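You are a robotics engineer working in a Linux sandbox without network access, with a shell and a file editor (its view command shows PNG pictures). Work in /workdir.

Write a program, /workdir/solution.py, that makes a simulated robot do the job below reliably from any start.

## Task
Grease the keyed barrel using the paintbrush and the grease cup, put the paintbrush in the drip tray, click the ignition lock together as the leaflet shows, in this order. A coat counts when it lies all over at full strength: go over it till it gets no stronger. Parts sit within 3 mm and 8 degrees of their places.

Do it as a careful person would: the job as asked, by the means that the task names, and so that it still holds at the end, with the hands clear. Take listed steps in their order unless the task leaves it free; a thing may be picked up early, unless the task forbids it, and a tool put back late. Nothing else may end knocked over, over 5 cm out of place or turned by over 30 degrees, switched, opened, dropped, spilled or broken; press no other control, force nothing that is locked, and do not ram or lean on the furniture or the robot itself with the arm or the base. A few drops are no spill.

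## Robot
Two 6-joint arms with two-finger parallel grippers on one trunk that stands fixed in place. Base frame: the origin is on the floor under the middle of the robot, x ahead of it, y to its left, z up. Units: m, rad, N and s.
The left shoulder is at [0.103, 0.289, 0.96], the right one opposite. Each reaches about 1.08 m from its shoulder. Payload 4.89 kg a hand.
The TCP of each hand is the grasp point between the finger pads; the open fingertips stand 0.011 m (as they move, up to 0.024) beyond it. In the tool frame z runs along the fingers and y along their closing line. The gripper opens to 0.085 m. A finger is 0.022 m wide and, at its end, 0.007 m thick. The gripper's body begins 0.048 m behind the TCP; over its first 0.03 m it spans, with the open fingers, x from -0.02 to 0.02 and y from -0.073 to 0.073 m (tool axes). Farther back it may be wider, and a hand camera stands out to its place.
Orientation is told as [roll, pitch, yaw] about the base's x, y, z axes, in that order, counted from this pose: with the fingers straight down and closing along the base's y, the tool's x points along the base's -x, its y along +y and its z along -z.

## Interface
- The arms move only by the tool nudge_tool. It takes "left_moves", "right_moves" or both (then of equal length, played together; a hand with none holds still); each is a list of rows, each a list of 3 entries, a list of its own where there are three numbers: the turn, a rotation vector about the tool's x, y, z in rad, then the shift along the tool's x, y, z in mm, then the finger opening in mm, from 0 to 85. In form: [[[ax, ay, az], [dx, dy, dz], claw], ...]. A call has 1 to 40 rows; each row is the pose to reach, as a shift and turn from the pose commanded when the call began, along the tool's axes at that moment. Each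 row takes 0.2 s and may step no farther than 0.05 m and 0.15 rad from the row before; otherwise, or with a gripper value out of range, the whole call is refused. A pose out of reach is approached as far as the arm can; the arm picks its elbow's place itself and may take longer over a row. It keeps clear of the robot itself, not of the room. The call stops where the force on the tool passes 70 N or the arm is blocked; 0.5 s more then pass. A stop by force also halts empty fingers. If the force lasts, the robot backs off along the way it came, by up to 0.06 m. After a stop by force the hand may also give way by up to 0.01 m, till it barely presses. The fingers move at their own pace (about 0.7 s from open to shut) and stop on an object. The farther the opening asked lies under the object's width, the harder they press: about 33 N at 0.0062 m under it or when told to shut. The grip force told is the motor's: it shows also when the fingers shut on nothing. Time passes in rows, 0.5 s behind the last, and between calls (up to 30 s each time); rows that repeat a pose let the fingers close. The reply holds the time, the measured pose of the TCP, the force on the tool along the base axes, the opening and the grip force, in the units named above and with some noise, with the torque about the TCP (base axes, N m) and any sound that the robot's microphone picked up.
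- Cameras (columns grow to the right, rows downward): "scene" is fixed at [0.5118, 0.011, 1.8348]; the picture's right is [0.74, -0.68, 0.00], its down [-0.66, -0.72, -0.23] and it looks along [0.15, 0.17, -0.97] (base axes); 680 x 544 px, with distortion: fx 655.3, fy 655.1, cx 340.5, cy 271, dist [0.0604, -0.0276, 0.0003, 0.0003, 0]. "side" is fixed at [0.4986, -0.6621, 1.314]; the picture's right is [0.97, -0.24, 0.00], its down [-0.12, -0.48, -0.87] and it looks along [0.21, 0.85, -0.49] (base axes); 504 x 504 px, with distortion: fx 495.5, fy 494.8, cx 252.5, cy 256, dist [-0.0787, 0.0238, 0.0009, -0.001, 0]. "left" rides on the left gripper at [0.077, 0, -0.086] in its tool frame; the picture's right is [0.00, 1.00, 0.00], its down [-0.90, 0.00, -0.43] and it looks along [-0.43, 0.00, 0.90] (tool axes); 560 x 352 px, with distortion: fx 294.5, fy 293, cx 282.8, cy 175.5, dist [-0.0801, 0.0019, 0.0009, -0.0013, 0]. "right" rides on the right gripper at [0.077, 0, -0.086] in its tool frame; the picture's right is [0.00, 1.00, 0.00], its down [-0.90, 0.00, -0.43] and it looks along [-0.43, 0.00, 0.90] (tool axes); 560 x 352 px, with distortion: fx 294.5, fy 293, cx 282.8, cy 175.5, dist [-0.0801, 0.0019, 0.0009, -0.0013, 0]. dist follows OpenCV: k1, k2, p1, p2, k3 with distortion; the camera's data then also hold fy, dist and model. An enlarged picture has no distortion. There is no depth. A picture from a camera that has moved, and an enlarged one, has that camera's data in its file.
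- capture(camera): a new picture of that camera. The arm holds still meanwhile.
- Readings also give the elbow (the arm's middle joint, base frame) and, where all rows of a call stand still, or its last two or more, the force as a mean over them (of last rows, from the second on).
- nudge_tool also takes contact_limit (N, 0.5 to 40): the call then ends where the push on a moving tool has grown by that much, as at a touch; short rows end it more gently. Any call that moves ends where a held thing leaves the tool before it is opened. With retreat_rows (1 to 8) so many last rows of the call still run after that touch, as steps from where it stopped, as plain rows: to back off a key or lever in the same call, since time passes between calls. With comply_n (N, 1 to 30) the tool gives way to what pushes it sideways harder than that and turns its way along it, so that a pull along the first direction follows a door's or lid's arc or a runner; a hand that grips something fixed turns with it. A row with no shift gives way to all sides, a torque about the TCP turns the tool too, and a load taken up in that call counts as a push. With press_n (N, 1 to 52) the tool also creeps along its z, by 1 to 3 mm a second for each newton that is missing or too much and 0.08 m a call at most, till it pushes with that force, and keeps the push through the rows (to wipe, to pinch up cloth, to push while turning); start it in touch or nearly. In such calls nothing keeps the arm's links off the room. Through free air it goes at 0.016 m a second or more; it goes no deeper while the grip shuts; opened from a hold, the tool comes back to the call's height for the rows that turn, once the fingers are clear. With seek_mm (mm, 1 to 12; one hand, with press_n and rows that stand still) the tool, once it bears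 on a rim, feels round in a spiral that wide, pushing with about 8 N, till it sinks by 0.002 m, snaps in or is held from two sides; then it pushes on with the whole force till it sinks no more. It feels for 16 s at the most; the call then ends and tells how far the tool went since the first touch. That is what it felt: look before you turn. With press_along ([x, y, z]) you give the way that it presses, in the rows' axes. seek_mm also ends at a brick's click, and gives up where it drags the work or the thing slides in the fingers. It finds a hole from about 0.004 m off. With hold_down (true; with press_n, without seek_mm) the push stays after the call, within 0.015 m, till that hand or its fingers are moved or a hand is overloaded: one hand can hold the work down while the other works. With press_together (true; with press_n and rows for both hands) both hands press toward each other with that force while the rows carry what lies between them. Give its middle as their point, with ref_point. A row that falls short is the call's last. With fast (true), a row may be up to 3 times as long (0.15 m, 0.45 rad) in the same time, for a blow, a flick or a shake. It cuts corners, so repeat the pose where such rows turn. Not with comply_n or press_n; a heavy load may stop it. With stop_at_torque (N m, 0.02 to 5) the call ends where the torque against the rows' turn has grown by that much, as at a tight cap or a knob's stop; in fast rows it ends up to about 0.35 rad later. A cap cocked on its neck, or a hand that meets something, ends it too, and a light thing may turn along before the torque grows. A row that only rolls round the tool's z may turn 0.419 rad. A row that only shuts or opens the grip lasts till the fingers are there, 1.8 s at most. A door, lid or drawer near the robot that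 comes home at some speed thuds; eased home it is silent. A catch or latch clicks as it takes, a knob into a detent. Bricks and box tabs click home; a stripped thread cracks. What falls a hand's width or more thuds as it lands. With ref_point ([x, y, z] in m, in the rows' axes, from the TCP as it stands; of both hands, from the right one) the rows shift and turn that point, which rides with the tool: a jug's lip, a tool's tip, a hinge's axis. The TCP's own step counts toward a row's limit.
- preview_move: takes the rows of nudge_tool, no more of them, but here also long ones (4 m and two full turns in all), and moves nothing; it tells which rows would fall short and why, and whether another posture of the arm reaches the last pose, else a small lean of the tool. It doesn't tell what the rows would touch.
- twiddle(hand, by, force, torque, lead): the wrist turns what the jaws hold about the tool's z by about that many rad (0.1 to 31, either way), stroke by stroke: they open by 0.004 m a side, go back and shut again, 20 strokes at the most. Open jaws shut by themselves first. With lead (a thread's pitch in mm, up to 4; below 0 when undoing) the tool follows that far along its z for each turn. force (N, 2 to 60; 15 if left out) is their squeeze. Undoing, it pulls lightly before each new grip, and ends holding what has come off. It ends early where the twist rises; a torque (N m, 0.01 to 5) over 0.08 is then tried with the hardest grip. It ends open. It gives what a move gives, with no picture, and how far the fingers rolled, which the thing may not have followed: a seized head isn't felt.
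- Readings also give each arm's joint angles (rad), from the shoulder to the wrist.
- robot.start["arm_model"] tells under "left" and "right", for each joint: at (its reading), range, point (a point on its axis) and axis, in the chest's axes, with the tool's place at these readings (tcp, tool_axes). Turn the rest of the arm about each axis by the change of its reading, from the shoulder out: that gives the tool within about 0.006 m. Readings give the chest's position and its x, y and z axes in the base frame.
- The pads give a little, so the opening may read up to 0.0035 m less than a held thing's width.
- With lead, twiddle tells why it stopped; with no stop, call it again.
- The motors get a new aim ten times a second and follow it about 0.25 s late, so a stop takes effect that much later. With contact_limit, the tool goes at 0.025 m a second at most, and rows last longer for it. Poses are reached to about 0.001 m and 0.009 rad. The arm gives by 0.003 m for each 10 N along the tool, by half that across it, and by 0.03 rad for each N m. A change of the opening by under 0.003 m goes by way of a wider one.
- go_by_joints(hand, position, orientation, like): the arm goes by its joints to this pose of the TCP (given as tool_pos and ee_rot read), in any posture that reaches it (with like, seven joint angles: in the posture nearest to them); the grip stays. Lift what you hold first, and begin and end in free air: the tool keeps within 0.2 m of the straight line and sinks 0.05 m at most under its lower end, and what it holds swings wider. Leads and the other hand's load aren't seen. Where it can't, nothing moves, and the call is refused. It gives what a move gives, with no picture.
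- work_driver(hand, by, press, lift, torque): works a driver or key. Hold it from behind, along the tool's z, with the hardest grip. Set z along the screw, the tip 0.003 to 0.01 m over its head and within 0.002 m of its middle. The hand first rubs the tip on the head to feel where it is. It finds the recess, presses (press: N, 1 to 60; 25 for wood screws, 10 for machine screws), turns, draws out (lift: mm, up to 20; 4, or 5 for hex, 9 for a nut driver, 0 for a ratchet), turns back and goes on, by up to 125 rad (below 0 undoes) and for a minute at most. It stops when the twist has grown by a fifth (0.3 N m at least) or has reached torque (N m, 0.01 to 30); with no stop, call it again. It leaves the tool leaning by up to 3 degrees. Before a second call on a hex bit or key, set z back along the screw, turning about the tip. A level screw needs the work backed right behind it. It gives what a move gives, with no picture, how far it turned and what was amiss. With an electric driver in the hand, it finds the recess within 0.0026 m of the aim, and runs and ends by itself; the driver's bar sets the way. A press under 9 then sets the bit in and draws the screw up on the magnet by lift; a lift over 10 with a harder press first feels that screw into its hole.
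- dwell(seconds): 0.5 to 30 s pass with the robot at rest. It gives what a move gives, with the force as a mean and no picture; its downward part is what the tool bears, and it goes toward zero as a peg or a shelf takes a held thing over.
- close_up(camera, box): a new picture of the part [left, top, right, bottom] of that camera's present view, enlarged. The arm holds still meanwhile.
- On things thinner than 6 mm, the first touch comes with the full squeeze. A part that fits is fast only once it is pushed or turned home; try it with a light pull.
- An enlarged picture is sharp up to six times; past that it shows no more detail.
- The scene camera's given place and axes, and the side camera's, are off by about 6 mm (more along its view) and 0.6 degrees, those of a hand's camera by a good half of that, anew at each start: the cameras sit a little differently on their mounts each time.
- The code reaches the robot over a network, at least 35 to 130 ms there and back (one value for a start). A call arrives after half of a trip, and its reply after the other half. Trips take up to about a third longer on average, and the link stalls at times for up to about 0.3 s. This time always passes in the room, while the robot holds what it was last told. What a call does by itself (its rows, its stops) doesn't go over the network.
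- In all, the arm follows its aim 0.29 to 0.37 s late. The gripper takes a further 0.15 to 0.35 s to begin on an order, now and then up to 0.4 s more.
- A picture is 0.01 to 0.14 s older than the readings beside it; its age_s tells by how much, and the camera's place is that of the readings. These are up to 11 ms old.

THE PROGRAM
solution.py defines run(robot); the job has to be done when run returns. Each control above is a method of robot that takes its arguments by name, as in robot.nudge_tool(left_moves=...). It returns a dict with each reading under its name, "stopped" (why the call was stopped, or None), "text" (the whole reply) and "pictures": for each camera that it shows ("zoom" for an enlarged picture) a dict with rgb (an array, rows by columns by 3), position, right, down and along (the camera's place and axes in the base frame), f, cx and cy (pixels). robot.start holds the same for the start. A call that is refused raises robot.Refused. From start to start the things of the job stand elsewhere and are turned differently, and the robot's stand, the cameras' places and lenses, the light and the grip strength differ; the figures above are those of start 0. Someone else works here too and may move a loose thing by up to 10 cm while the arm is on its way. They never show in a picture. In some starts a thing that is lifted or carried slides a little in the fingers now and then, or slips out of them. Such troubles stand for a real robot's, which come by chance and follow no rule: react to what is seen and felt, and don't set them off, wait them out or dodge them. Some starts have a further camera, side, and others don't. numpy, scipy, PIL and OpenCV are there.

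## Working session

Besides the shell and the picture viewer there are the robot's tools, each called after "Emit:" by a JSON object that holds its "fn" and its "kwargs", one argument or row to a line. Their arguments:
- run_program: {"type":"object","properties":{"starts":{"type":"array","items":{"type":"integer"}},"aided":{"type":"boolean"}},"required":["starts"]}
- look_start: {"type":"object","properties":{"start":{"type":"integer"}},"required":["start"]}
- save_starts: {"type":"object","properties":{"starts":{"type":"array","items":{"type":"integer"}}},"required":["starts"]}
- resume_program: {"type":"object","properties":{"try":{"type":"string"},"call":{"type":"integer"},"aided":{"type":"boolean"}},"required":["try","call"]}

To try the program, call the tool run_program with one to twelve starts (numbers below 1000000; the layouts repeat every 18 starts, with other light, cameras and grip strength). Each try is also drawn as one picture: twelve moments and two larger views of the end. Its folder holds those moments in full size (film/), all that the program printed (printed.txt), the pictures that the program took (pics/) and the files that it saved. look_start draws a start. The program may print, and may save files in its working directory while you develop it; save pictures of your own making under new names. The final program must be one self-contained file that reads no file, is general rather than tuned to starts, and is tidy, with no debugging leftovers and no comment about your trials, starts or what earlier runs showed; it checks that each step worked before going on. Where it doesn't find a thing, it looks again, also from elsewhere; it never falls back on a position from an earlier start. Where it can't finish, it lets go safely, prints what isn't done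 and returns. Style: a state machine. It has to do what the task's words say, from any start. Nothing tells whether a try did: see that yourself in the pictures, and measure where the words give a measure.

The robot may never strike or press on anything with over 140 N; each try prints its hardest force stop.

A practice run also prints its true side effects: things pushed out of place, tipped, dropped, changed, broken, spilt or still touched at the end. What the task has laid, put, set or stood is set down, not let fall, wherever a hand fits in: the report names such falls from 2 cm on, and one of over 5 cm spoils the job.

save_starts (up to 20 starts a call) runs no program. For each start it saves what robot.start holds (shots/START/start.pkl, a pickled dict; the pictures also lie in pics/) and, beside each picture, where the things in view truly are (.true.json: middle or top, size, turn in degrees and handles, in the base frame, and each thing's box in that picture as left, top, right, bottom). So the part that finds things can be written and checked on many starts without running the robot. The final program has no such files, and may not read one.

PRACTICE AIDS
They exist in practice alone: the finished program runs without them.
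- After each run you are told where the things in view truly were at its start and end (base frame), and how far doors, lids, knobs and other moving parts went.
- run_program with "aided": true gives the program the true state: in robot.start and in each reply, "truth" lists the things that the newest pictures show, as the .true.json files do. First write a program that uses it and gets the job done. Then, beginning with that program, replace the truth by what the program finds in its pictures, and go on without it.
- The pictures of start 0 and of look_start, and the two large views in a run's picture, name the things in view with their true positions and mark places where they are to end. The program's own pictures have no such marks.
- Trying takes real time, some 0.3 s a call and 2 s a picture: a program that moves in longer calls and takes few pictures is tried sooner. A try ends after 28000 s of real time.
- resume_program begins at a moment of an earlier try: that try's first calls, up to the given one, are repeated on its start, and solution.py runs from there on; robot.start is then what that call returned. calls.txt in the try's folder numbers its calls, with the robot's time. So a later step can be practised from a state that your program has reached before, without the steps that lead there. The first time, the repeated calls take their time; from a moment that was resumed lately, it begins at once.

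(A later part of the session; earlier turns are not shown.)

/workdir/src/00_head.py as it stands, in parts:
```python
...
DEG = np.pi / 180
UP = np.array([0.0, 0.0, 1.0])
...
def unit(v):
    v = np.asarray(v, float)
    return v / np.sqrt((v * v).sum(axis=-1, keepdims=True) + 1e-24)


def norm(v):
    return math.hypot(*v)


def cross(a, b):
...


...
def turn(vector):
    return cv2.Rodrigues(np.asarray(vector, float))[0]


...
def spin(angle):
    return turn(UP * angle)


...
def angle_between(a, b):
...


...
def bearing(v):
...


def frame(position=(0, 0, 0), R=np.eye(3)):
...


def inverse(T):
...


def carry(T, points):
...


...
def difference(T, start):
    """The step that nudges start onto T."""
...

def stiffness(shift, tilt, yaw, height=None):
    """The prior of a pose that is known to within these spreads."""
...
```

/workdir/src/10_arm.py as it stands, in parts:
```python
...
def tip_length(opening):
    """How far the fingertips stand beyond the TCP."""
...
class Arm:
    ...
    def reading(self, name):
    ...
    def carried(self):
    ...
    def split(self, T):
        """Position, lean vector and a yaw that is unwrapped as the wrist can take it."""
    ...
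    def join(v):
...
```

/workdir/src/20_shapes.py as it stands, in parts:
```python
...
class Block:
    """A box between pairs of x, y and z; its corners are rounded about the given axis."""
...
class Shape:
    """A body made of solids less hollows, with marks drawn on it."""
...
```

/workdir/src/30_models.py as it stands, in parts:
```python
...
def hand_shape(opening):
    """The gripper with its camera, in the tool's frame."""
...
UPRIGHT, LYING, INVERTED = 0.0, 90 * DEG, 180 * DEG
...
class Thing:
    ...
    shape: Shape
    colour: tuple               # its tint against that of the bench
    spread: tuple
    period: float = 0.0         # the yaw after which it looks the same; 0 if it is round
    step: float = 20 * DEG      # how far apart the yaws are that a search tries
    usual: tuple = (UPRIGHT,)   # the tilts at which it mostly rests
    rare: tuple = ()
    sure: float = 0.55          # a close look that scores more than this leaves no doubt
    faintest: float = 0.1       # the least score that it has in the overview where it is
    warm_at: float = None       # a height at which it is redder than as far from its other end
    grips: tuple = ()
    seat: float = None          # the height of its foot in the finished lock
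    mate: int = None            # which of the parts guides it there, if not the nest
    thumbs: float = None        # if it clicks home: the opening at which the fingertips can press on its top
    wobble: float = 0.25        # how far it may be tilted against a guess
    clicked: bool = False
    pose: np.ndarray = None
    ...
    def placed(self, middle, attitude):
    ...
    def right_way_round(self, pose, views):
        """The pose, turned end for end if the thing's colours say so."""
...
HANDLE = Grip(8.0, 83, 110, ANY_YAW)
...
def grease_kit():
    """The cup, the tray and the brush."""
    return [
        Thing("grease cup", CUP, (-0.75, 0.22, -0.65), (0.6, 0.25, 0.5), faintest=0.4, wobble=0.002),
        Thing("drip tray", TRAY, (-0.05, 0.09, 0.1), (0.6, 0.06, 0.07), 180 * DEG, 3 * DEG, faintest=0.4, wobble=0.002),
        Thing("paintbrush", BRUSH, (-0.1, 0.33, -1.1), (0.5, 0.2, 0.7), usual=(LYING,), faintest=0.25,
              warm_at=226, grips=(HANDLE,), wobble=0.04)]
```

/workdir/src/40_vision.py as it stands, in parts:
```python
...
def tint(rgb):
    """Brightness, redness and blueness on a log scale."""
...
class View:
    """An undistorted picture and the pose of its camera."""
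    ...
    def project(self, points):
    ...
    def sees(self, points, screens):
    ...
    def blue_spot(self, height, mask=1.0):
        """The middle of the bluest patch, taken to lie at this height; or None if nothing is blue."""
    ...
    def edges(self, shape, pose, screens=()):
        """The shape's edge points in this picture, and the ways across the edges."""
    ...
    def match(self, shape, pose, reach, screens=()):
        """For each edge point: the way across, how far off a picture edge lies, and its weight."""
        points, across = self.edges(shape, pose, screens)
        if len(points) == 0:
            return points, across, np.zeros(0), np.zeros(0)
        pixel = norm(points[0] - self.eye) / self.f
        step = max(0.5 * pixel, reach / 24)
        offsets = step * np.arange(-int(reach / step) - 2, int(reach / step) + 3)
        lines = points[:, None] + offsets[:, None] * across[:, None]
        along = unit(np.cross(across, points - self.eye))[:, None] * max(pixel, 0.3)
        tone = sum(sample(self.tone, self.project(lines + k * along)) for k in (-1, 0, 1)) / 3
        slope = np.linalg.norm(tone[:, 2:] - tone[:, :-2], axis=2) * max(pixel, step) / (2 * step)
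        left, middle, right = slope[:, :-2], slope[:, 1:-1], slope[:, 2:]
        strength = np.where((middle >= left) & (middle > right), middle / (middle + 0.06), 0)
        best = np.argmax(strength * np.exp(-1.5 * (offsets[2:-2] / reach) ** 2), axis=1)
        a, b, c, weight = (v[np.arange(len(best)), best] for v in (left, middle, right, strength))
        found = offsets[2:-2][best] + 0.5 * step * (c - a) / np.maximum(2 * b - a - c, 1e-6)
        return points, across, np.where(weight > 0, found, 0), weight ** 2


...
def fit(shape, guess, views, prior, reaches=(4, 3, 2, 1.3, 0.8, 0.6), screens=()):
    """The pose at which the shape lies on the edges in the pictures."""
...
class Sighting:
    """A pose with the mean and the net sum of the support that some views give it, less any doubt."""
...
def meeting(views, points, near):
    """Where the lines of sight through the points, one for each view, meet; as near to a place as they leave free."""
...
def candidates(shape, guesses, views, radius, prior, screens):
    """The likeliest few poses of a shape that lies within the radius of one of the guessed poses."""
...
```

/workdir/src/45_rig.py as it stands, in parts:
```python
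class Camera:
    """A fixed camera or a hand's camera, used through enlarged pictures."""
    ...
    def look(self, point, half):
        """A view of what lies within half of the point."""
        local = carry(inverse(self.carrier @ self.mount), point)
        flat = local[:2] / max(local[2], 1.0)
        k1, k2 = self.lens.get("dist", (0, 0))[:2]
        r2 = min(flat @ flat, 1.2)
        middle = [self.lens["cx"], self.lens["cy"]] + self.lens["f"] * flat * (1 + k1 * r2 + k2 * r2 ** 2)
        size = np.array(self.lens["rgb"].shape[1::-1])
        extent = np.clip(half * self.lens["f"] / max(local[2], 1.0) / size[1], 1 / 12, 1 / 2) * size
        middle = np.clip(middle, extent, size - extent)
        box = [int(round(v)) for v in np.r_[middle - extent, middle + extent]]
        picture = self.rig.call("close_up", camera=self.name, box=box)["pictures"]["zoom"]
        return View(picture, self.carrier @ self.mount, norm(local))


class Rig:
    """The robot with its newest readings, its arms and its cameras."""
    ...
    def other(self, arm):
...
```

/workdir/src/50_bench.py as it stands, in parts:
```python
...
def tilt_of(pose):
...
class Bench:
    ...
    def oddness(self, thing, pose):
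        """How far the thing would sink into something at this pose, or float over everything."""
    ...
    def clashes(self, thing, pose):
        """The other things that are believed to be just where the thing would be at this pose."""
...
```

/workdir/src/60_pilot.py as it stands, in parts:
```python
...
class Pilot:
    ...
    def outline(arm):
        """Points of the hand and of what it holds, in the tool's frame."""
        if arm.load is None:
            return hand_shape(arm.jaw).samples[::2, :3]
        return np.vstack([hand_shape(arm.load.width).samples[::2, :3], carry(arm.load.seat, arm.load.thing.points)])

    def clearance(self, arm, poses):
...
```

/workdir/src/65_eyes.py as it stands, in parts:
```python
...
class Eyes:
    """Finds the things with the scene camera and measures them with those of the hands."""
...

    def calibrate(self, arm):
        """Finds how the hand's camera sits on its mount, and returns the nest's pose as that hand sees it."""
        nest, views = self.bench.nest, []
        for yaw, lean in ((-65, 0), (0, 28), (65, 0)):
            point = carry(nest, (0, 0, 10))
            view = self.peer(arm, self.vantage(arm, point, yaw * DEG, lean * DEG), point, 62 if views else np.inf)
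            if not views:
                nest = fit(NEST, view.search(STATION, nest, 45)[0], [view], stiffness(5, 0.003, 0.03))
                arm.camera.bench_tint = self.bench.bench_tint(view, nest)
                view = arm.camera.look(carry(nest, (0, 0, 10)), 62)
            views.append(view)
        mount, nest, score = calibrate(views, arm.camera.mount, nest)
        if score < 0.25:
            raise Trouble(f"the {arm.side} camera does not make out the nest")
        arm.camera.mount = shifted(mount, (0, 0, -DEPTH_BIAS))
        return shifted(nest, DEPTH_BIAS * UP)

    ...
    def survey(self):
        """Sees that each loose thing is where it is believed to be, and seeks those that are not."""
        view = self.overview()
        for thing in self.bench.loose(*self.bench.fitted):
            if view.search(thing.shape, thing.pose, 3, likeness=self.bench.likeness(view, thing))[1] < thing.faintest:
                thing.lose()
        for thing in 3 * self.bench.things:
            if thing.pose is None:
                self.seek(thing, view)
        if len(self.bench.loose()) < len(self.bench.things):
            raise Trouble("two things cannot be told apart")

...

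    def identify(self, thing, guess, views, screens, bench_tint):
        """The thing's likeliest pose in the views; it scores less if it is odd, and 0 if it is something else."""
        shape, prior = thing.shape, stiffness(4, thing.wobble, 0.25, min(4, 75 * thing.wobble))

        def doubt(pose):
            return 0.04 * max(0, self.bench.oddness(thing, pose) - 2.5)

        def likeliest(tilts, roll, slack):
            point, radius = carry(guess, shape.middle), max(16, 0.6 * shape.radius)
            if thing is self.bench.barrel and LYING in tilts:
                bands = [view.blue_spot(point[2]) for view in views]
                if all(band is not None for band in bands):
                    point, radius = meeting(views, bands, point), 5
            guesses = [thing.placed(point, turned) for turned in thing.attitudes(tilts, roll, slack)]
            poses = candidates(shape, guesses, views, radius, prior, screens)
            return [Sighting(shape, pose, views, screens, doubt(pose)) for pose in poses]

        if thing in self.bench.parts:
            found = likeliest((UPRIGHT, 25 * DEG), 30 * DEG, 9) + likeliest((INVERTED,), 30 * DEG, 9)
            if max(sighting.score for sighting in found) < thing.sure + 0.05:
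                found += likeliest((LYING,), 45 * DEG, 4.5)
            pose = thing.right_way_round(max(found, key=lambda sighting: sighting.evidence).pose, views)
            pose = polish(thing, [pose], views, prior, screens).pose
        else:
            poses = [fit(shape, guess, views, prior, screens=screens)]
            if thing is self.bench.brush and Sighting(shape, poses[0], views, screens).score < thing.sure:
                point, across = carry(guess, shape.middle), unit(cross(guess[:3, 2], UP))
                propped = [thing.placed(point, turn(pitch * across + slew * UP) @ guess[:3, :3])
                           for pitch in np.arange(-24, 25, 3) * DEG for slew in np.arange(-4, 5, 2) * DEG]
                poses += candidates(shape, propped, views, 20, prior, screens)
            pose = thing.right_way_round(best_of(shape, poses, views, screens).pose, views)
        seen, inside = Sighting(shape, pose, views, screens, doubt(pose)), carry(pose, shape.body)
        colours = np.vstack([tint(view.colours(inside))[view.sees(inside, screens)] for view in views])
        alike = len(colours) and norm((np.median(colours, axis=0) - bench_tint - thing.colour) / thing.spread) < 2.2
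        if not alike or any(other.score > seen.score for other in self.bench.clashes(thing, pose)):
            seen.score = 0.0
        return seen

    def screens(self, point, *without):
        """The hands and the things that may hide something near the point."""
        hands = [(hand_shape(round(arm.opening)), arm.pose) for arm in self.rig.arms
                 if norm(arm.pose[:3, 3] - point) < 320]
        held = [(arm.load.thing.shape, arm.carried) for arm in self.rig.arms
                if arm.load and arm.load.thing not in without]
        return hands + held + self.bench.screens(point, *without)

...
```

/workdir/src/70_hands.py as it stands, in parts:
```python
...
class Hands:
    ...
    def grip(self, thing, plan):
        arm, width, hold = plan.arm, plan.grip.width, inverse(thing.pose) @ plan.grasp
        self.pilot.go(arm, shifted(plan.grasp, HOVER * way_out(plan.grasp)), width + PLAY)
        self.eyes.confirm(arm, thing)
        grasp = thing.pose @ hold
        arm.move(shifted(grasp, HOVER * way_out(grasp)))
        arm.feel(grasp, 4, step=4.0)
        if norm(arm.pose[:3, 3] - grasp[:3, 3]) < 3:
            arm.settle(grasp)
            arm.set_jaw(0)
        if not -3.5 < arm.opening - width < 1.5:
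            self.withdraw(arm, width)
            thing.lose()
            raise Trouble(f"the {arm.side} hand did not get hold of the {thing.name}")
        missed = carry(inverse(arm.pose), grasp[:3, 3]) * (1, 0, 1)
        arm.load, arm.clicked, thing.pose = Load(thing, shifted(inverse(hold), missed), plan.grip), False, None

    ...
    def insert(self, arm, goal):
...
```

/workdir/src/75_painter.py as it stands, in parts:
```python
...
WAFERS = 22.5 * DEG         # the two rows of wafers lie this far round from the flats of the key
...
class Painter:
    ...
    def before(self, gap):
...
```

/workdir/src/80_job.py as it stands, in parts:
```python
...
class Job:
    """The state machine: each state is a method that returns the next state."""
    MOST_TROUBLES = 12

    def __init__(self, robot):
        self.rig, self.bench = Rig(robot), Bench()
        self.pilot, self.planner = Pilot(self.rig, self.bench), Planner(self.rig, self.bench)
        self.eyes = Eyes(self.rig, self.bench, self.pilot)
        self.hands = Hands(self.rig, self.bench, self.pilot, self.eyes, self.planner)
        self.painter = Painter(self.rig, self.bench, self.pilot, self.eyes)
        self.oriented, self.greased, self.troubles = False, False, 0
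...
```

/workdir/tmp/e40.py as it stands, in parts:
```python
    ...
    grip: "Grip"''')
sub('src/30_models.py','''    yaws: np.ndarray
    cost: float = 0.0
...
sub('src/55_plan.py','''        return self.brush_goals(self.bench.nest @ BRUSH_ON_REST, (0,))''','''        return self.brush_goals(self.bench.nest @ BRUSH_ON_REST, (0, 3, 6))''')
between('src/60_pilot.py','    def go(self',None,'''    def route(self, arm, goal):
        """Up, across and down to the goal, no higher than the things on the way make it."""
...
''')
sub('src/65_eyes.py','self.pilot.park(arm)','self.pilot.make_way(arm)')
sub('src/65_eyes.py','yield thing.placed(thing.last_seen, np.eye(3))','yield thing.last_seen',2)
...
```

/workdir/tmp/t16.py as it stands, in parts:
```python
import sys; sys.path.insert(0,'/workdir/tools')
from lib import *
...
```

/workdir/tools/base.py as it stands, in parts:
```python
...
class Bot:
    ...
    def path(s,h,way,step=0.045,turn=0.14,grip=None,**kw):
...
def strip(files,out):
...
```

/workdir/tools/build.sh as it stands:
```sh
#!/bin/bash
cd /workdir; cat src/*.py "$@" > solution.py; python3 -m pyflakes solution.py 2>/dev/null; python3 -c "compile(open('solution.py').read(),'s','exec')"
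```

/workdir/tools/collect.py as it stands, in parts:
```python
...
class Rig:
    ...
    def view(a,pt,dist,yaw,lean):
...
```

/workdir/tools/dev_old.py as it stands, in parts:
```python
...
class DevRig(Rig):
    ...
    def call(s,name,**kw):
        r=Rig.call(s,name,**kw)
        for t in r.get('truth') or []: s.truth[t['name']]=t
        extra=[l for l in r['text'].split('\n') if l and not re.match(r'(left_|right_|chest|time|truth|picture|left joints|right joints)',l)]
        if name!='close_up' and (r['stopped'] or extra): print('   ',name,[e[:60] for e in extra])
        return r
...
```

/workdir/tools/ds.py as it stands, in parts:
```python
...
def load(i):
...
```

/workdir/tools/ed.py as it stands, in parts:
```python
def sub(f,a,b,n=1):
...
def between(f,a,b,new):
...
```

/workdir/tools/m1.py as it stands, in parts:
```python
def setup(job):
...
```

```bash
cd /workdir; cat > tmp/e41.py <<'EOF'
import sys; sys.path.insert(0,'/workdir/tools')
from ed import *
sub('src/60_pilot.py','''        if arm.load is None:
            return hand_shape(arm.jaw).samples[::2, :3]
        return np.vstack([hand_shape(arm.load.width).samples[::2, :3], carry(arm.load.seat, arm.load.thing.points)])
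''','''        load = arm.load
        hand = hand_shape(load.grip.width if load else arm.jaw).samples[::2, :3]
        return np.vstack([hand, carry(load.seat, load.thing.points)]) if load else hand
''')
between('src/65_eyes.py','    def identify(','    def screens(','''    def identify(self, thing, guess, views, screens, bench_tint):
        """The thing's likeliest pose in the views; it scores less if it is odd, and 0 if it is something else."""
        shape, point = thing.shape, carry(guess, thing.shape.middle)
        prior = stiffness(4, thing.wobble, 0.25, min(4, 75 * thing.wobble))

        def sighting(pose):
            return Sighting(shape, pose, views, screens, 0.04 * max(0, self.bench.oddness(thing, pose) - 2.5))

        def sightings(attitudes, middle=point, radius=max(16, 0.6 * min(shape.radius, 45))):
            guesses = [thing.placed(middle, attitude) for attitude in attitudes]
            return [sighting(pose) for pose in candidates(shape, guesses, views, radius, prior, screens)]

        def on_its_side():
            if thing is self.bench.brush:
                across = unit(cross(guess[:3, 2], UP))
                return sightings(turn((pitch * across + slew * UP) * DEG) @ guess[:3, :3]
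                                 for pitch in range(-24, 25, 3) for slew in range(-4, 5, 2))
            attitudes = thing.attitudes((LYING,), 45 * DEG, 4.5)
            bands = [view.blue_spot(point[2]) for view in views]
            if thing is self.bench.barrel and all(band is not None for band in bands):
                return sightings(attitudes, meeting(views, bands, point), 5)
            return sightings(attitudes)

        if thing in self.bench.parts:
            found = sightings(thing.attitudes((UPRIGHT, 25 * DEG), 30 * DEG, 9))
            found += sightings(thing.attitudes((INVERTED,), 30 * DEG, 9))
        else:
            found = [sighting(fit(shape, thing.right_way_round(guess, views), views, prior, screens=screens))]
        if LYING in thing.usual + thing.rare and max(seen.score for seen in found) < thing.sure + 0.05:
            found += on_its_side()
        pose = thing.right_way_round(max(found, key=lambda seen: seen.evidence).pose, views)
        seen = sighting(polish(thing, [pose], views, prior, screens).pose)
        inside = carry(seen.pose, shape.body)
        colours = np.vstack([tint(view.colours(inside))[view.sees(inside, screens)] for view in views])
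        alike = len(colours) and norm((np.median(colours, axis=0) - bench_tint - thing.colour) / thing.spread) < 2.2
        if not alike or any(other.score > seen.score for other in self.bench.clashes(thing, seen.pose)):
            seen.score = 0.0
        return seen

''')
sub('src/30_models.py','usual=(LYING,), faintest=0.25,\n              warm_at=226, grips=(HANDLE,), wobble=0.04)','usual=(LYING,), sure=0.6,\n              faintest=0.25, warm_at=226, grips=(HANDLE,), wobble=0.015)')
EOF
python3 tmp/e41.py
cat > tools/dev.py <<'EOF'

# ======== dev layer
import re,time as _t,traceback,pickle,builtins
np.set_printoptions(precision=1,suppress=True,linewidth=200)
class D: truth={}; handled=set(); rec=[]; job=None; n=0; t0=_t.process_time(); f=open('log.txt','w'); brief=[]
def now(): return f"{D.job.rig.readings['time']:6.1f} #{D.n:<4d}" if D.job else ''
def log(*a): builtins.print(now(),*a,file=D.f,flush=True)
def print(*a):
    log(*a); t=' '.join(map(str,a))
    if t.startswith('trouble'):
        if not isinstance(a[1],Trouble): log(traceback.format_exc()); t='EXC '+repr(a[1])
        D.brief.append(now()+t[:90])
    elif 'done' in t: D.brief.append(now()+t)
_call=Rig.call
def call(s,name,**kw):
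    r=_call(s,name,**kw); D.n+=1
    for t in r.get('truth') or []:
        o=D.truth.get(t['name']); D.truth[t['name']]=t; k=lambda t:1000*np.array(t.get('centre') or t['top'])
        if o and norm((k(o)-k(t))[:2])>3 and not any(a.load and a.load.thing.name==t['name'] for a in s.arms) and t['name'] not in D.handled: log('    MOVED',t['name'],k(o),k(t),o.get('yaw'),t.get('yaw'),t.get('tilt'))
    D.handled|={a.load.thing.name for a in s.arms if a.load}
    extra=[l for l in r['text'].split('\n') if l and not re.match(r'(left_|right_|chest|time|truth|picture|left joints|right joints)',l)]
    if name!='close_up' and (r['stopped'] or extra): log('    ~',[e[:110] for e in extra])
    return r
Rig.call=call
def rel(p): return p-D.job.bench.nest[:3,3]
def pd(T): return f"{rel(T[:3,3])} t{tilt_of(T)/DEG:.0f} y{bearing(T[:3,0])/DEG:.0f}"
def err(th,T):
    t=D.truth.get(th.name)
    if not t or 'centre' not in t: return ''
    return f"| err{carry(T,th.shape.middle)-1000*np.array(t['centre'])} Tt{t.get('tilt')} Ty{t.get('yaw')}"
def snap(tag,views,items,**more):
    D.rec.append(dict(n=D.n,tag=tag,pose=items[0][1],truth=dict(D.truth),nest=D.job.bench.nest,arms=[(a.pose,a.opening) for a in D.job.rig.arms],known={t.name:t.pose for t in D.job.bench.things},**more,
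        views=[dict(jpg=cv2.imencode('.jpg',v.rgb.astype(np.uint8),[1,95])[1],pose=v.pose,f=v.f,cx=v.centre[0],cy=v.centre[1],distance=v.distance) for v in views]))
    ims=[]
    for v in views:
        im=cv2.resize(v.rgb.astype(np.uint8),None,fx=1.25,fy=1.25,interpolation=cv2.INTER_CUBIC)
        for (sh,T,sc),col in zip(items,((255,0,0),(0,255,0),(0,255,255))):
            for u in (v.project(v.edges(sh,T,sc)[0])+.5)*1.25-.5: cv2.circle(im,(int(u[0]*8),int(u[1]*8)),7,col,-1,cv2.LINE_AA,3)
        ims.append(cv2.resize(im,(700,438)))
    cv2.imwrite(f'v{D.n:04d}_{tag}.jpg',np.hstack(ims)[...,::-1],[1,80])
def hook(cls,name,after=None,before=None):
    f=getattr(cls,name); static=isinstance(cls.__dict__[name],staticmethod)
    def g(*a,**k):
        if before: before(*a,**k)
        r=f(*a,**k)
        if after: after(r,*a,**k)
        return r
    setattr(cls,name,staticmethod(g) if static else g)
_S=Sighting.__init__
def S(s,shape,pose,views,screens,doubt=0.0): _S(s,shape,pose,views,screens,doubt); s.a=(shape,views,screens)
Sighting.__init__=S
_polish=polish
def polish(*a): D.seen=_polish(*a); return D.seen
def a_inspect(r,s,th,g): log('  inspect',th.name,pd(r.pose),f's{r.score:.2f} raw{D.seen.score:.2f} guess{rel(carry(g,th.shape.middle))}',err(th,r.pose)); snap('ins_'+th.name[-4:].strip(),r.a[1],[(th.shape,r.pose,r.a[2])],guess=g)
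hook(Eyes,'inspect',a_inspect)
_refine=Eyes.refine
def refine(s,th,views,*a,**k):
    p=th.pose
    try: _refine(s,th,views,*a,**k)
    finally:
        b=D.seen; d=difference(b.pose,p)
        log('  refine',th.name,pd(b.pose),f's{b.score:.2f} d{d[:3]}{d[3:]/DEG}',err(th,b.pose)); snap('ref_'+th.name[-4:].strip(),views,[(th.shape,b.pose,b.a[2])],guess=p)
Eyes.refine=refine
_weigh=Eyes.weigh_up
def weigh(s,arm,views,*a,**k):
    p=arm.load.seat; th=arm.load.thing; g=arm.carried
    try: _weigh(s,arm,views,*a,**k)
    finally:
        b=D.seen; d=difference(inverse(arm.pose)@b.pose,p)
        log('  weigh',th.name,pd(b.pose),f's{b.score:.2f} tool d{d[:3]}{d[3:]/DEG}',err(th,b.pose)); snap('wei_'+th.name[-4:].strip(),views,[(th.shape,b.pose,b.a[2])],guess=g,side=arm.side)
Eyes.weigh_up=weigh
hook(Eyes,'calibrate',lambda r,s,arm:log('  cal',arm.side,r[:3,3],f'{bearing(r[:3,0])/DEG:.2f}',(r[:3,3]-1000*np.array(D.truth['paintbrush']['centre'])-[124.95,76.9,-25]) if 'paintbrush' in D.truth else ''))
def b_grip(s,th,p):
    h=inverse(th.pose)@p.grasp; log('  grip',th.name,p.arm.side,f'c{p.cost:.1f} w{p.grip.width} a{angle_between(h[:3,2],-UP)/DEG:.0f} z{carry(h,[0,0,tip_length(p.grip.width)])[2]:.0f} lean{angle_between(p.grasp[:3,2],-UP)/DEG:.0f} goal',pd(p.goal))
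hook(Hands,'grip',lambda r,s,th,p:log(f'  gripped w={p.arm.opening:.1f} f={float(p.arm.reading("gripper_force")):.0f}'),b_grip)
def foot(arm): return f"{pd(arm.carried) if arm.load else rel(arm.pose[:3,3])} F{arm.reading('ft_force')}"
hook(Arm,'feel',lambda r,arm,goal,*a,**k:log('   feel',arm.side,'touched' if r else 'free',foot(arm),'left',goal[:3,3]-arm.pose[:3,3]) if r or arm.load else None)
hook(Arm,'press',lambda r,arm,way,f,*a,**k:log('   press',f,k,foot(arm)))
hook(Hands,'line_up',lambda r,s,arm,goal,lift:log('   lined up',pd(arm.carried),'goal',pd(goal)))
_search=View.search
def search(s,shape,pose,radius,*a,**k):
    r=_search(s,shape,pose,radius,*a,**k)
    if radius==3 and 'likeness' in k: D.scores.append(round(r[1],2))
    return r
View.search=search
D.scores=[]
def a_survey(r,s):
    if D.scores: log('  scores',D.scores)
    D.scores=[]
hook(Eyes,'survey',a_survey)
def a_over(v,s):
    cv2.imwrite(f'v{D.n:04d}_over.jpg',v.rgb.astype(np.uint8)[...,::-1],[1,92]); D.rec.append(dict(n=D.n,tag='over',truth=dict(D.truth),nest=s.bench.nest,known={t.name:t.pose for t in s.bench.things},views=[dict(jpg=cv2.imencode('.jpg',v.rgb.astype(np.uint8),[1,95])[1],pose=v.pose,f=v.f,cx=v.centre[0],cy=v.centre[1],distance=v.distance)]))
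hook(Eyes,'overview',a_over)
_look=Camera.look
def look(s,*a): D.view=_look(s,*a); return D.view
Camera.look=look
def a_strength(r,s,side): log('  strength',side,np.round(100*r).astype(int).T.tolist()); snap(f'coat{side}',[D.view],[(Shape([Block((6.6,6.7),(-2.8,2.8),(7.6,26.2),0.01,axis=0)]),s.holder.carried@frame(R=spin(side*np.pi/2+WAFERS)),())],barrel=s.holder.carried)
hook(Painter,'strength',a_strength)
hook(Arm,'ease',lambda r,arm:log('   eased',foot(arm)))
hook(Hands,'withdraw',lambda r,s,arm,w:log('   let go',arm.side))
def run(robot):
    D.truth={t['name']:t for t in robot.start.get('truth') or []}
    job=D.job=Job(robot); job.MOST_TROUBLES=globals().get('TROUBLES',8)
    try:
        if 'setup' in globals(): setup(job)
        job.run()
    except Exception: log(traceback.format_exc()); D.brief.append('CRASH')
    pickle.dump(D.rec,open('rec.pkl','wb'))
    builtins.print('\n'.join(D.brief),f'cpu {_t.process_time()-D.t0:.0f}s calls {D.n}')
EOF
tools/build.sh; sed -i 's/p\.width/p.grip.width/g' tmp/t16.py; cat tools/lib.py | head -30; cat tmp/t32.py tmp/t30.py; export OMP_NUM_THREADS=1; (timeout 500 python3 tmp/t16.py 5 11 3 > tmp/o1.txt 2>&1 &  timeout 500 python3 tmp/t16.py 14 9 6 > tmp/o2.txt 2>&1; wait); cat tmp/o1.txt tmp/o2.txt
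```

```text
import glob,sys,time
for _f in sorted(glob.glob('/workdir/src/*.py')): exec(compile(open(_f).read(),_f,'exec'))
from ds import *
np.set_printoptions(precision=2,suppress=True,linewidth=170)
def overlay(view,shape,pose,im=None,col=(255,0,0),scale=2,screens=()):
    if im is None: im=cv2.resize(view.rgb.astype(np.uint8),None,fx=scale,fy=scale,interpolation=cv2.INTER_CUBIC)
    p,a=view.edges(shape,pose,screens)
    for u in (view.project(p)+.5)*scale-.5: cv2.circle(im,(int(u[0]*8),int(u[1]*8)),8,col,-1,cv2.LINE_AA,3)
    return im
def told_mount(d,s):
    st=d['start']; R=Rotation.from_euler('xyz',st[s+'_ee_rot']).as_matrix()@FINGERS_DOWN
    return inverse(frame(1000*np.array(st[s+'_tool_pos']),R))@camera_pose(st['pictures'][s])
def truth0(d): return {t['name']:t for t in d['start']['truth']}
def calib(d,s):
    vs=[v for v in d['views'] if v['cam']==s and v['tag']=='nest']; m0=told_mount(d,s)
    views=[View(v['pic'],v['tool']@m0,215) for v in vs]
    b=1000*np.array(vs[0]['truth']['paintbrush']['centre'])
    g=frame(b+[124,78,-25])
    m,n,q=calibrate(views,m0,g)
    for v in views: v.pose=v.pose@inverse(m0)@m
    return m,n,q,views,m0,b
def groups(shape):
    out=[]
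    for kind,ps in (('S',shape.solids),('H',shape.hollows),('M',shape.marks)):
        for k,p in enumerate(ps):
            if isinstance(p,Round):
                for z in sorted({p.low,p.high}): out.append(('c',f'{kind}{k} r{p.radius_at(z):.1f} z{z} at{p.at}',p,z))
                if kind=='S': out.append(('f',f'{kind}{k} flank r{p.radius}',p,None))
            else:
                cs=np.unique(np.array(list(itertools.product(*p.limits.T)),float),axis=0)
import sys,time; sys.path.insert(0,'/workdir/tmp')
from t30 import *
np.set_printoptions(precision=1,suppress=True,linewidth=200)
NAMES={'cup':0,'tray':1,'rush':2,'base':3,'otor':4,'ring':5,'sing':6,'cap':7,'rrel':8}
def centre_point(vs):
    A=np.zeros((3,3)); b=np.zeros(3)
    for v in vs:
        r=unit(v.on_level(v.size/2,750)-v.eye); P=np.eye(3)-np.outer(r,r); A+=P; b+=P@v.eye
    return np.linalg.solve(A,b)
FALSE=0; BLUE=int(__import__("os").environ.get("BLUE",0))
for s in sys.argv[1:]:
    R=pickle.load(open(f'data/r25/rec{s}.pkl','rb')); b=Bench(); e=Eyes(None,b,None); b.nest=R[0]['nest']; n=0
    for r in R:
        if not r['tag'].startswith('ins_'): 
            if r['tag'].startswith('wei'): b.things[NAMES[r['tag'][4:]]].pose=None
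            continue
        th=b.things[NAMES[r['tag'][4:]]]; vs=views(r)
        if th not in b.parts: th.pose=r['pose']; th.score=.8; continue
        n+=1
        if n>16: break
        if norm((centre_point(vs)-1000*np.array(r["truth"][th.name]["centre"]))[:2])>40 and not FALSE: continue
        p=centre_point(vs); c=1000*np.array(r["truth"][th.name]["centre"]); p=c+(5,-4,3) if BLUE and th is b.barrel and r["truth"][th.name]["tilt"]>45 else p; t0=time.time(); old=th.pose; th.pose=None
        bt=np.array([np.median(tint(vs[0].rgb)[...,0]),-.17,-.1])
        seen=e.identify(th,th.placed(p,np.eye(3)),vs,b.screens(p,th),bt) if 0 else None
        sp=th.spread; th.spread=(9,9,9); seen=e.identify(th,th.placed(p,np.eye(3)),vs,b.screens(p,th),bt); th.spread=sp
        t=r['truth'][th.name]; er=carry(seen.pose,th.shape.middle)-1000*np.array(t['centre']); ok=norm(er)<4
        near=norm((p-1000*np.array(t['centre']))[:2])
        print(s,r['n'],th.name[-4:],'OK ' if ok else 'BAD',f"s{seen.score:.2f} odd{b.oddness(th,seen.pose):.1f} near{near:.0f} t{tilt_of(seen.pose)/DEG:.0f}/{t['tilt']}",(f"y{wrap(2*(bearing(seen.pose[:3,0])-(t['yaw']+90)*DEG))/2/DEG:.1f} " if th.period and t['tilt']<5 else '')+str(er) if ok else '',f'{time.time()-t0:.0f}s',flush=True)
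        th.pose=old
        if ok: th.pose,th.score=seen.pose,seen.score
import sys,pickle,glob
exec(''.join(open(f).read() for f in sorted(glob.glob('/workdir/src/*.py'))))
def views(r): return [View(dict(rgb=cv2.imdecode(v['jpg'],1),f=v['f'],cx=v['cx'],cy=v['cy']),v['pose'],v['distance']) for v in r['views']]
if __name__=='__main__':
    rows=[]
    for s in (4,9):
        R=pickle.load(open(f'data/r25/rec{s}.pkl','rb')); ims=[]
        for r in R:
            if r['tag'].startswith('coat'):
                v=views(r)[0]; side=int(r['tag'][4:])
                ang,z=np.meshgrid(np.arange(-90,90,1.0)*DEG+side*np.pi/2,np.arange(34,0,-0.113))
                P=np.dstack([6.5*np.cos(ang),6.5*np.sin(ang),z])
                im=np.clip(v.colours(carry(r['pose'],P))*1.8,0,255).astype(np.uint8)
                im[::10,90]=255; ims.append(im)
        ims=ims[:6]+ims[-2:]
        rows.append(np.hstack(ims+[ims[0]*0]*(8-len(ims))))
    cv2.imwrite('tmp/m.png',np.vstack(rows)[...,::-1])
 5  | rrel [stage rrel l c4.0 w13 a95 z11 s1 g90] [stage rrel l c5.0 w13 a65 z16 s25 g0] l c0.0 w6 a0 z40 s0 g0 | rush r c4.3 w8 a60 z84 s30 g90 lift13 tip1 spot[ 25. 205.   8.] | base r c1.0 w32 a0 z13 s1 g0 | otor [stage otor r c4.8 w22 a85 z15 s16 g22] r c2.8 w22 a0 z13 s0 g0 | ring l c4.3 w28 a0 z2 s1 g0 | sing r c0.1 w24 a0 z20 s0 g0 |  cap l c2.5 w30 a0 z4 s0 g0 | rrel l c0.1 w6 a0 z40 s0 g0 57s
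11  | rrel [stage rrel l c4.2 w13 a85 z10 s4 g90] [stage rrel l c5.2 w13 a65 z16 s25 g0] l c0.0 w6 a0 z40 s0 g0 | rush r c4.3 w8 a60 z84 s30 g90 lift13 tip1 spot[ -5. 130.   8.] | base l c1.0 w32 a0 z13 s0 g0 | otor l c2.8 w22 a0 z13 s1 g0 | ring l c5.5 w28 a0 z2 s0 g0 | sing l c0.0 w24 a0 z20 s0 g0 |  cap l c2.4 w30 a15 z3 s1 g0 | rrel l c0.1 w6 a0 z40 s0 g0 39s
 3  | rrel l c0.0 w6 a0 z40 s0 g0 | rush r c4.7 w8 a60 z100 s30 g90 lift13 tip1 spot[-35. 130.   8.] | base l c0.9 w32 a0 z13 s1 g0 | otor [stage otor l c2.1 w22 a105 z6 s15 g90] [stage otor l c2.6 w22 a75 z14 s15 g22] l c2.8 w22 a0 z13 s0 g0 | ring l c5.2 w28 a0 z2 s1 g0 | sing l c0.1 w24 a0 z20 s1 g0 |  cap l c3.1 w30 a7 z5 s32 g0 | rrel l c0.1 w6 a0 z40 s0 g0 60s
14  | rrel l c0.1 w6 a0 z40 s0 g0 | rush r c4.7 w8 a60 z92 s30 g90 lift16 tip1 spot[-35. 295.   0.] | base l c1.0 w32 a0 z13 s0 g0 | otor [stage otor l c1.6 w22 a15 z9 s15 g0] l c2.8 w22 a0 z13 s0 g0 | ring [stage ring l c3.6 w28 a25 z3 s7 g22] l c4.8 w28 a0 z2 s0 g0 | sing l c0.2 w24 a0 z20 s0 g0 |  cap l c3.3 w30 a0 z5 s1 g0 | rrel l c0.2 w6 a7 z42 s7 g0 44s
 9  | rrel l c0.0 w6 a0 z40 s1 g0 | rush r c4.3 w8 a60 z84 s30 g90 lift13 tip1 spot[-35. 115.   8.] | base r c0.9 w32 a0 z13 s0 g0 | otor [stage otor r c7.9 w22 a75 z9 s22 g22] l c2.8 w22 a0 z13 s0 g0 | ring r c4.7 w28 a0 z2 s1 g0 | sing r c0.1 w24 a0 z20 s0 g0 |  cap l c2.4 w30 a15 z3 s1 g0 | rrel l c0.1 w6 a0 z40 s0 g0 40s
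 6  | rrel l c0.0 w6 a0 z40 s0 g0 | rush r c4.7 w8 a60 z84 s30 g90 lift16 tip1 spot[-125.  265.    0.] | base l c0.8 w32 a0 z13 s1 g0 | otor [stage otor l c2.7 w22 a105 z6 s15 g90] [stage otor l c2.6 w22 a75 z14 s15 g22] l c2.8 w22 a0 z13 s0 g0 | ring l c4.4 w28 a0 z2 s1 g0 | sing l c0.3 w24 a0 z19 s0 g0 |  cap l c2.9 w30 a7 z5 s6 g0 | rrel l c0.2 w6 a7 z42 s7 g0 53s
```

```bash
cd /workdir; tools/build.sh tools/dev.py
```

```text
(no output)
```

Emit:
{"fn": "run_program", "kwargs": {
  "starts": [4,5,13],
  "aided": true
}}

```text
start 4: the program ran to its end; ended at 851 s after 383 calls; force stops 0; side effects: none; picture: runs/026_start4/film.png
truly, at the start (base frame, m): paintbrush middle [0.641, -0.094, 0.765], turned 90.0 degrees; keyed barrel middle [0.912, 0.188, 0.77], turned -105.0 degrees; grease cup middle [0.737, -0.204, 0.766], turned 131.0 degrees; drip tray top [0.868, -0.107, 0.744], turned -90.0 degrees; switch base middle [0.735, 0.216, 0.76], turned 62.0 degrees; contact rotor middle [0.641, 0.19, 0.749], turned 10.0 degrees; detent ring middle [0.868, 0.122, 0.744], turned -5.0 degrees; ignition housing middle [0.594, 0.126, 0.761], turned -101.0 degrees; face cap middle [0.805, -0.046, 0.755], turned -5.0 degrees
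truly, at the end (base frame, m): paintbrush middle [0.87, -0.108, 0.747], turned 90.0 degrees; keyed barrel middle [0.766, -0.017, 0.808], turned -91.0 degrees; grease cup middle [0.737, -0.204, 0.766], turned 131.0 degrees; drip tray top [0.868, -0.107, 0.744], turned -90.0 degrees; switch base middle [0.758, -0.017, 0.762], turned -90.0 degrees; contact rotor middle [0.766, -0.016, 0.773], turned -5.0 degrees; detent ring middle [0.766, -0.016, 0.778], turned -49.0 degrees; ignition housing middle [0.766, -0.017, 0.79], turned -91.0 degrees; face cap middle [0.766, -0.017, 0.808], turned -31.0 degrees
 850.4 #383 the job is done cpu 154s calls 383

start 5: the program ran to its end; ended at 327 s after 135 calls; force stops 0; side effects: none; picture: runs/026_start5/film.png
truly, at the start (base frame, m): paintbrush middle [0.641, -0.094, 0.765], turned 90.0 degrees; keyed barrel middle [0.756, -0.008, 0.764], turned -9.0 degrees; grease cup middle [0.724, -0.212, 0.766], turned -95.0 degrees; drip tray top [0.865, -0.105, 0.744], turned -91.0 degrees; switch base middle [0.733, 0.107, 0.76], turned 58.0 degrees; contact rotor middle [0.792, -0.097, 0.751], turned -1.0 degrees; detent ring middle [0.596, 0.084, 0.744], turned -12.0 degrees; ignition housing middle [0.619, 0.267, 0.761], turned -175.0 degrees; face cap middle [0.884, 0.164, 0.745], turned 9.0 degrees
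truly, at the end (base frame, m): paintbrush middle [0.641, -0.094, 0.765], turned 90.0 degrees; keyed barrel middle [0.813, 0.209, 0.758], turned -48.0 degrees; grease cup middle [0.724, -0.212, 0.766], turned -95.0 degrees; drip tray top [0.865, -0.105, 0.744], turned -91.0 degrees; switch base middle [0.733, 0.107, 0.76], turned 58.0 degrees; contact rotor middle [0.792, -0.097, 0.751], turned -1.0 degrees; detent ring middle [0.596, 0.084, 0.744], turned -12.0 degrees; ignition housing middle [0.619, 0.267, 0.761], turned -175.0 degrees; face cap middle [0.884, 0.164, 0.745], turned 9.0 degrees
 259.1 #94  trouble: the right hand finds no place to look from
 265.4 #98  trouble: the right hand finds no place to look from
 271.5 #102 trouble: the right hand finds no place to look from
 277.6 #106 trouble: the right hand finds no place to look from
 284.0 #110 trouble: the right hand finds no place to look from
 290.2 #114 trouble: the right hand finds no place to look from
 296.3 #118 trouble: the right hand finds no place to look from
 302.7 #122 trouble: the right hand finds no place to look from
 309.0 #126 trouble: the right hand finds no place to look from
 326.7 #135 not done: greasing the barrel; the brush in the drip tray; fitting the switch base; fitting the contact rotor; fitting the detent ring; fitting the ignition housing; fitting the face cap; fitting the keyed barrel cpu 77s calls 135

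start 13: the program ran to its end; ended at 1637 s after 665 calls; force stops 0; side effects: none; picture: runs/026_start13/film.png
truly, at the start (base frame, m): paintbrush middle [0.691, -0.144, 0.765], turned 90.0 degrees; keyed barrel middle [0.687, 0.14, 0.77], turned 6.0 degrees; grease cup middle [0.792, -0.237, 0.766], turned -54.0 degrees; drip tray top [0.949, -0.113, 0.744], turned -90.0 degrees; switch base middle [0.794, 0.062, 0.76], turned 11.0 degrees; contact rotor middle [0.648, -0.018, 0.749], turned 83.0 degrees; detent ring middle [0.797, 0.252, 0.744], turned -64.0 degrees; ignition housing middle [0.75, -0.059, 0.766], turned 132.0 degrees; face cap middle [0.633, -0.12, 0.745], turned 49.0 degrees
truly, at the end (base frame, m): paintbrush middle [0.691, -0.143, 0.766], turned 90.0 degrees; keyed barrel middle [0.673, -0.117, 0.758], turned 88.0 degrees; grease cup middle [0.817, -0.266, 0.766], turned -59.0 degrees; drip tray top [0.949, -0.113, 0.744], turned -90.0 degrees; switch base middle [0.794, 0.062, 0.76], turned 11.0 degrees; contact rotor middle [0.645, -0.018, 0.749], turned 85.0 degrees; detent ring middle [0.797, 0.252, 0.744], turned -64.0 degrees; ignition housing middle [0.75, -0.059, 0.766], turned 132.0 degrees; face cap middle [0.632, -0.12, 0.745], turned 49.0 degrees
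 389.1 #145 trouble: the keyed barrel is not seen in the left hand
 637.8 #254 trouble: the left arm did not arrive: it fell short
 778.5 #325 trouble: the keyed barrel slipped out of the left hand
1011.8 #393 trouble: the keyed barrel is not to be found
1166.0 #458 trouble: the right arm did not arrive: it fell short
1351.2 #550 trouble: the keyed barrel slipped out of the left hand
1425.7 #580 trouble: the keyed barrel slipped out of the left hand
1557.5 #633 trouble: the keyed barrel slipped out of the left hand
1628.9 #662 trouble: the left hand did not get hold of the keyed barrel
1637.1 #665 not done: greasing the barrel; the brush in the drip tray; fitting the switch base; fitting the contact rotor; fitting the detent ring; fitting the ignition housing; fitting the face cap; fitting the keyed barrel cpu 316s calls 665
```

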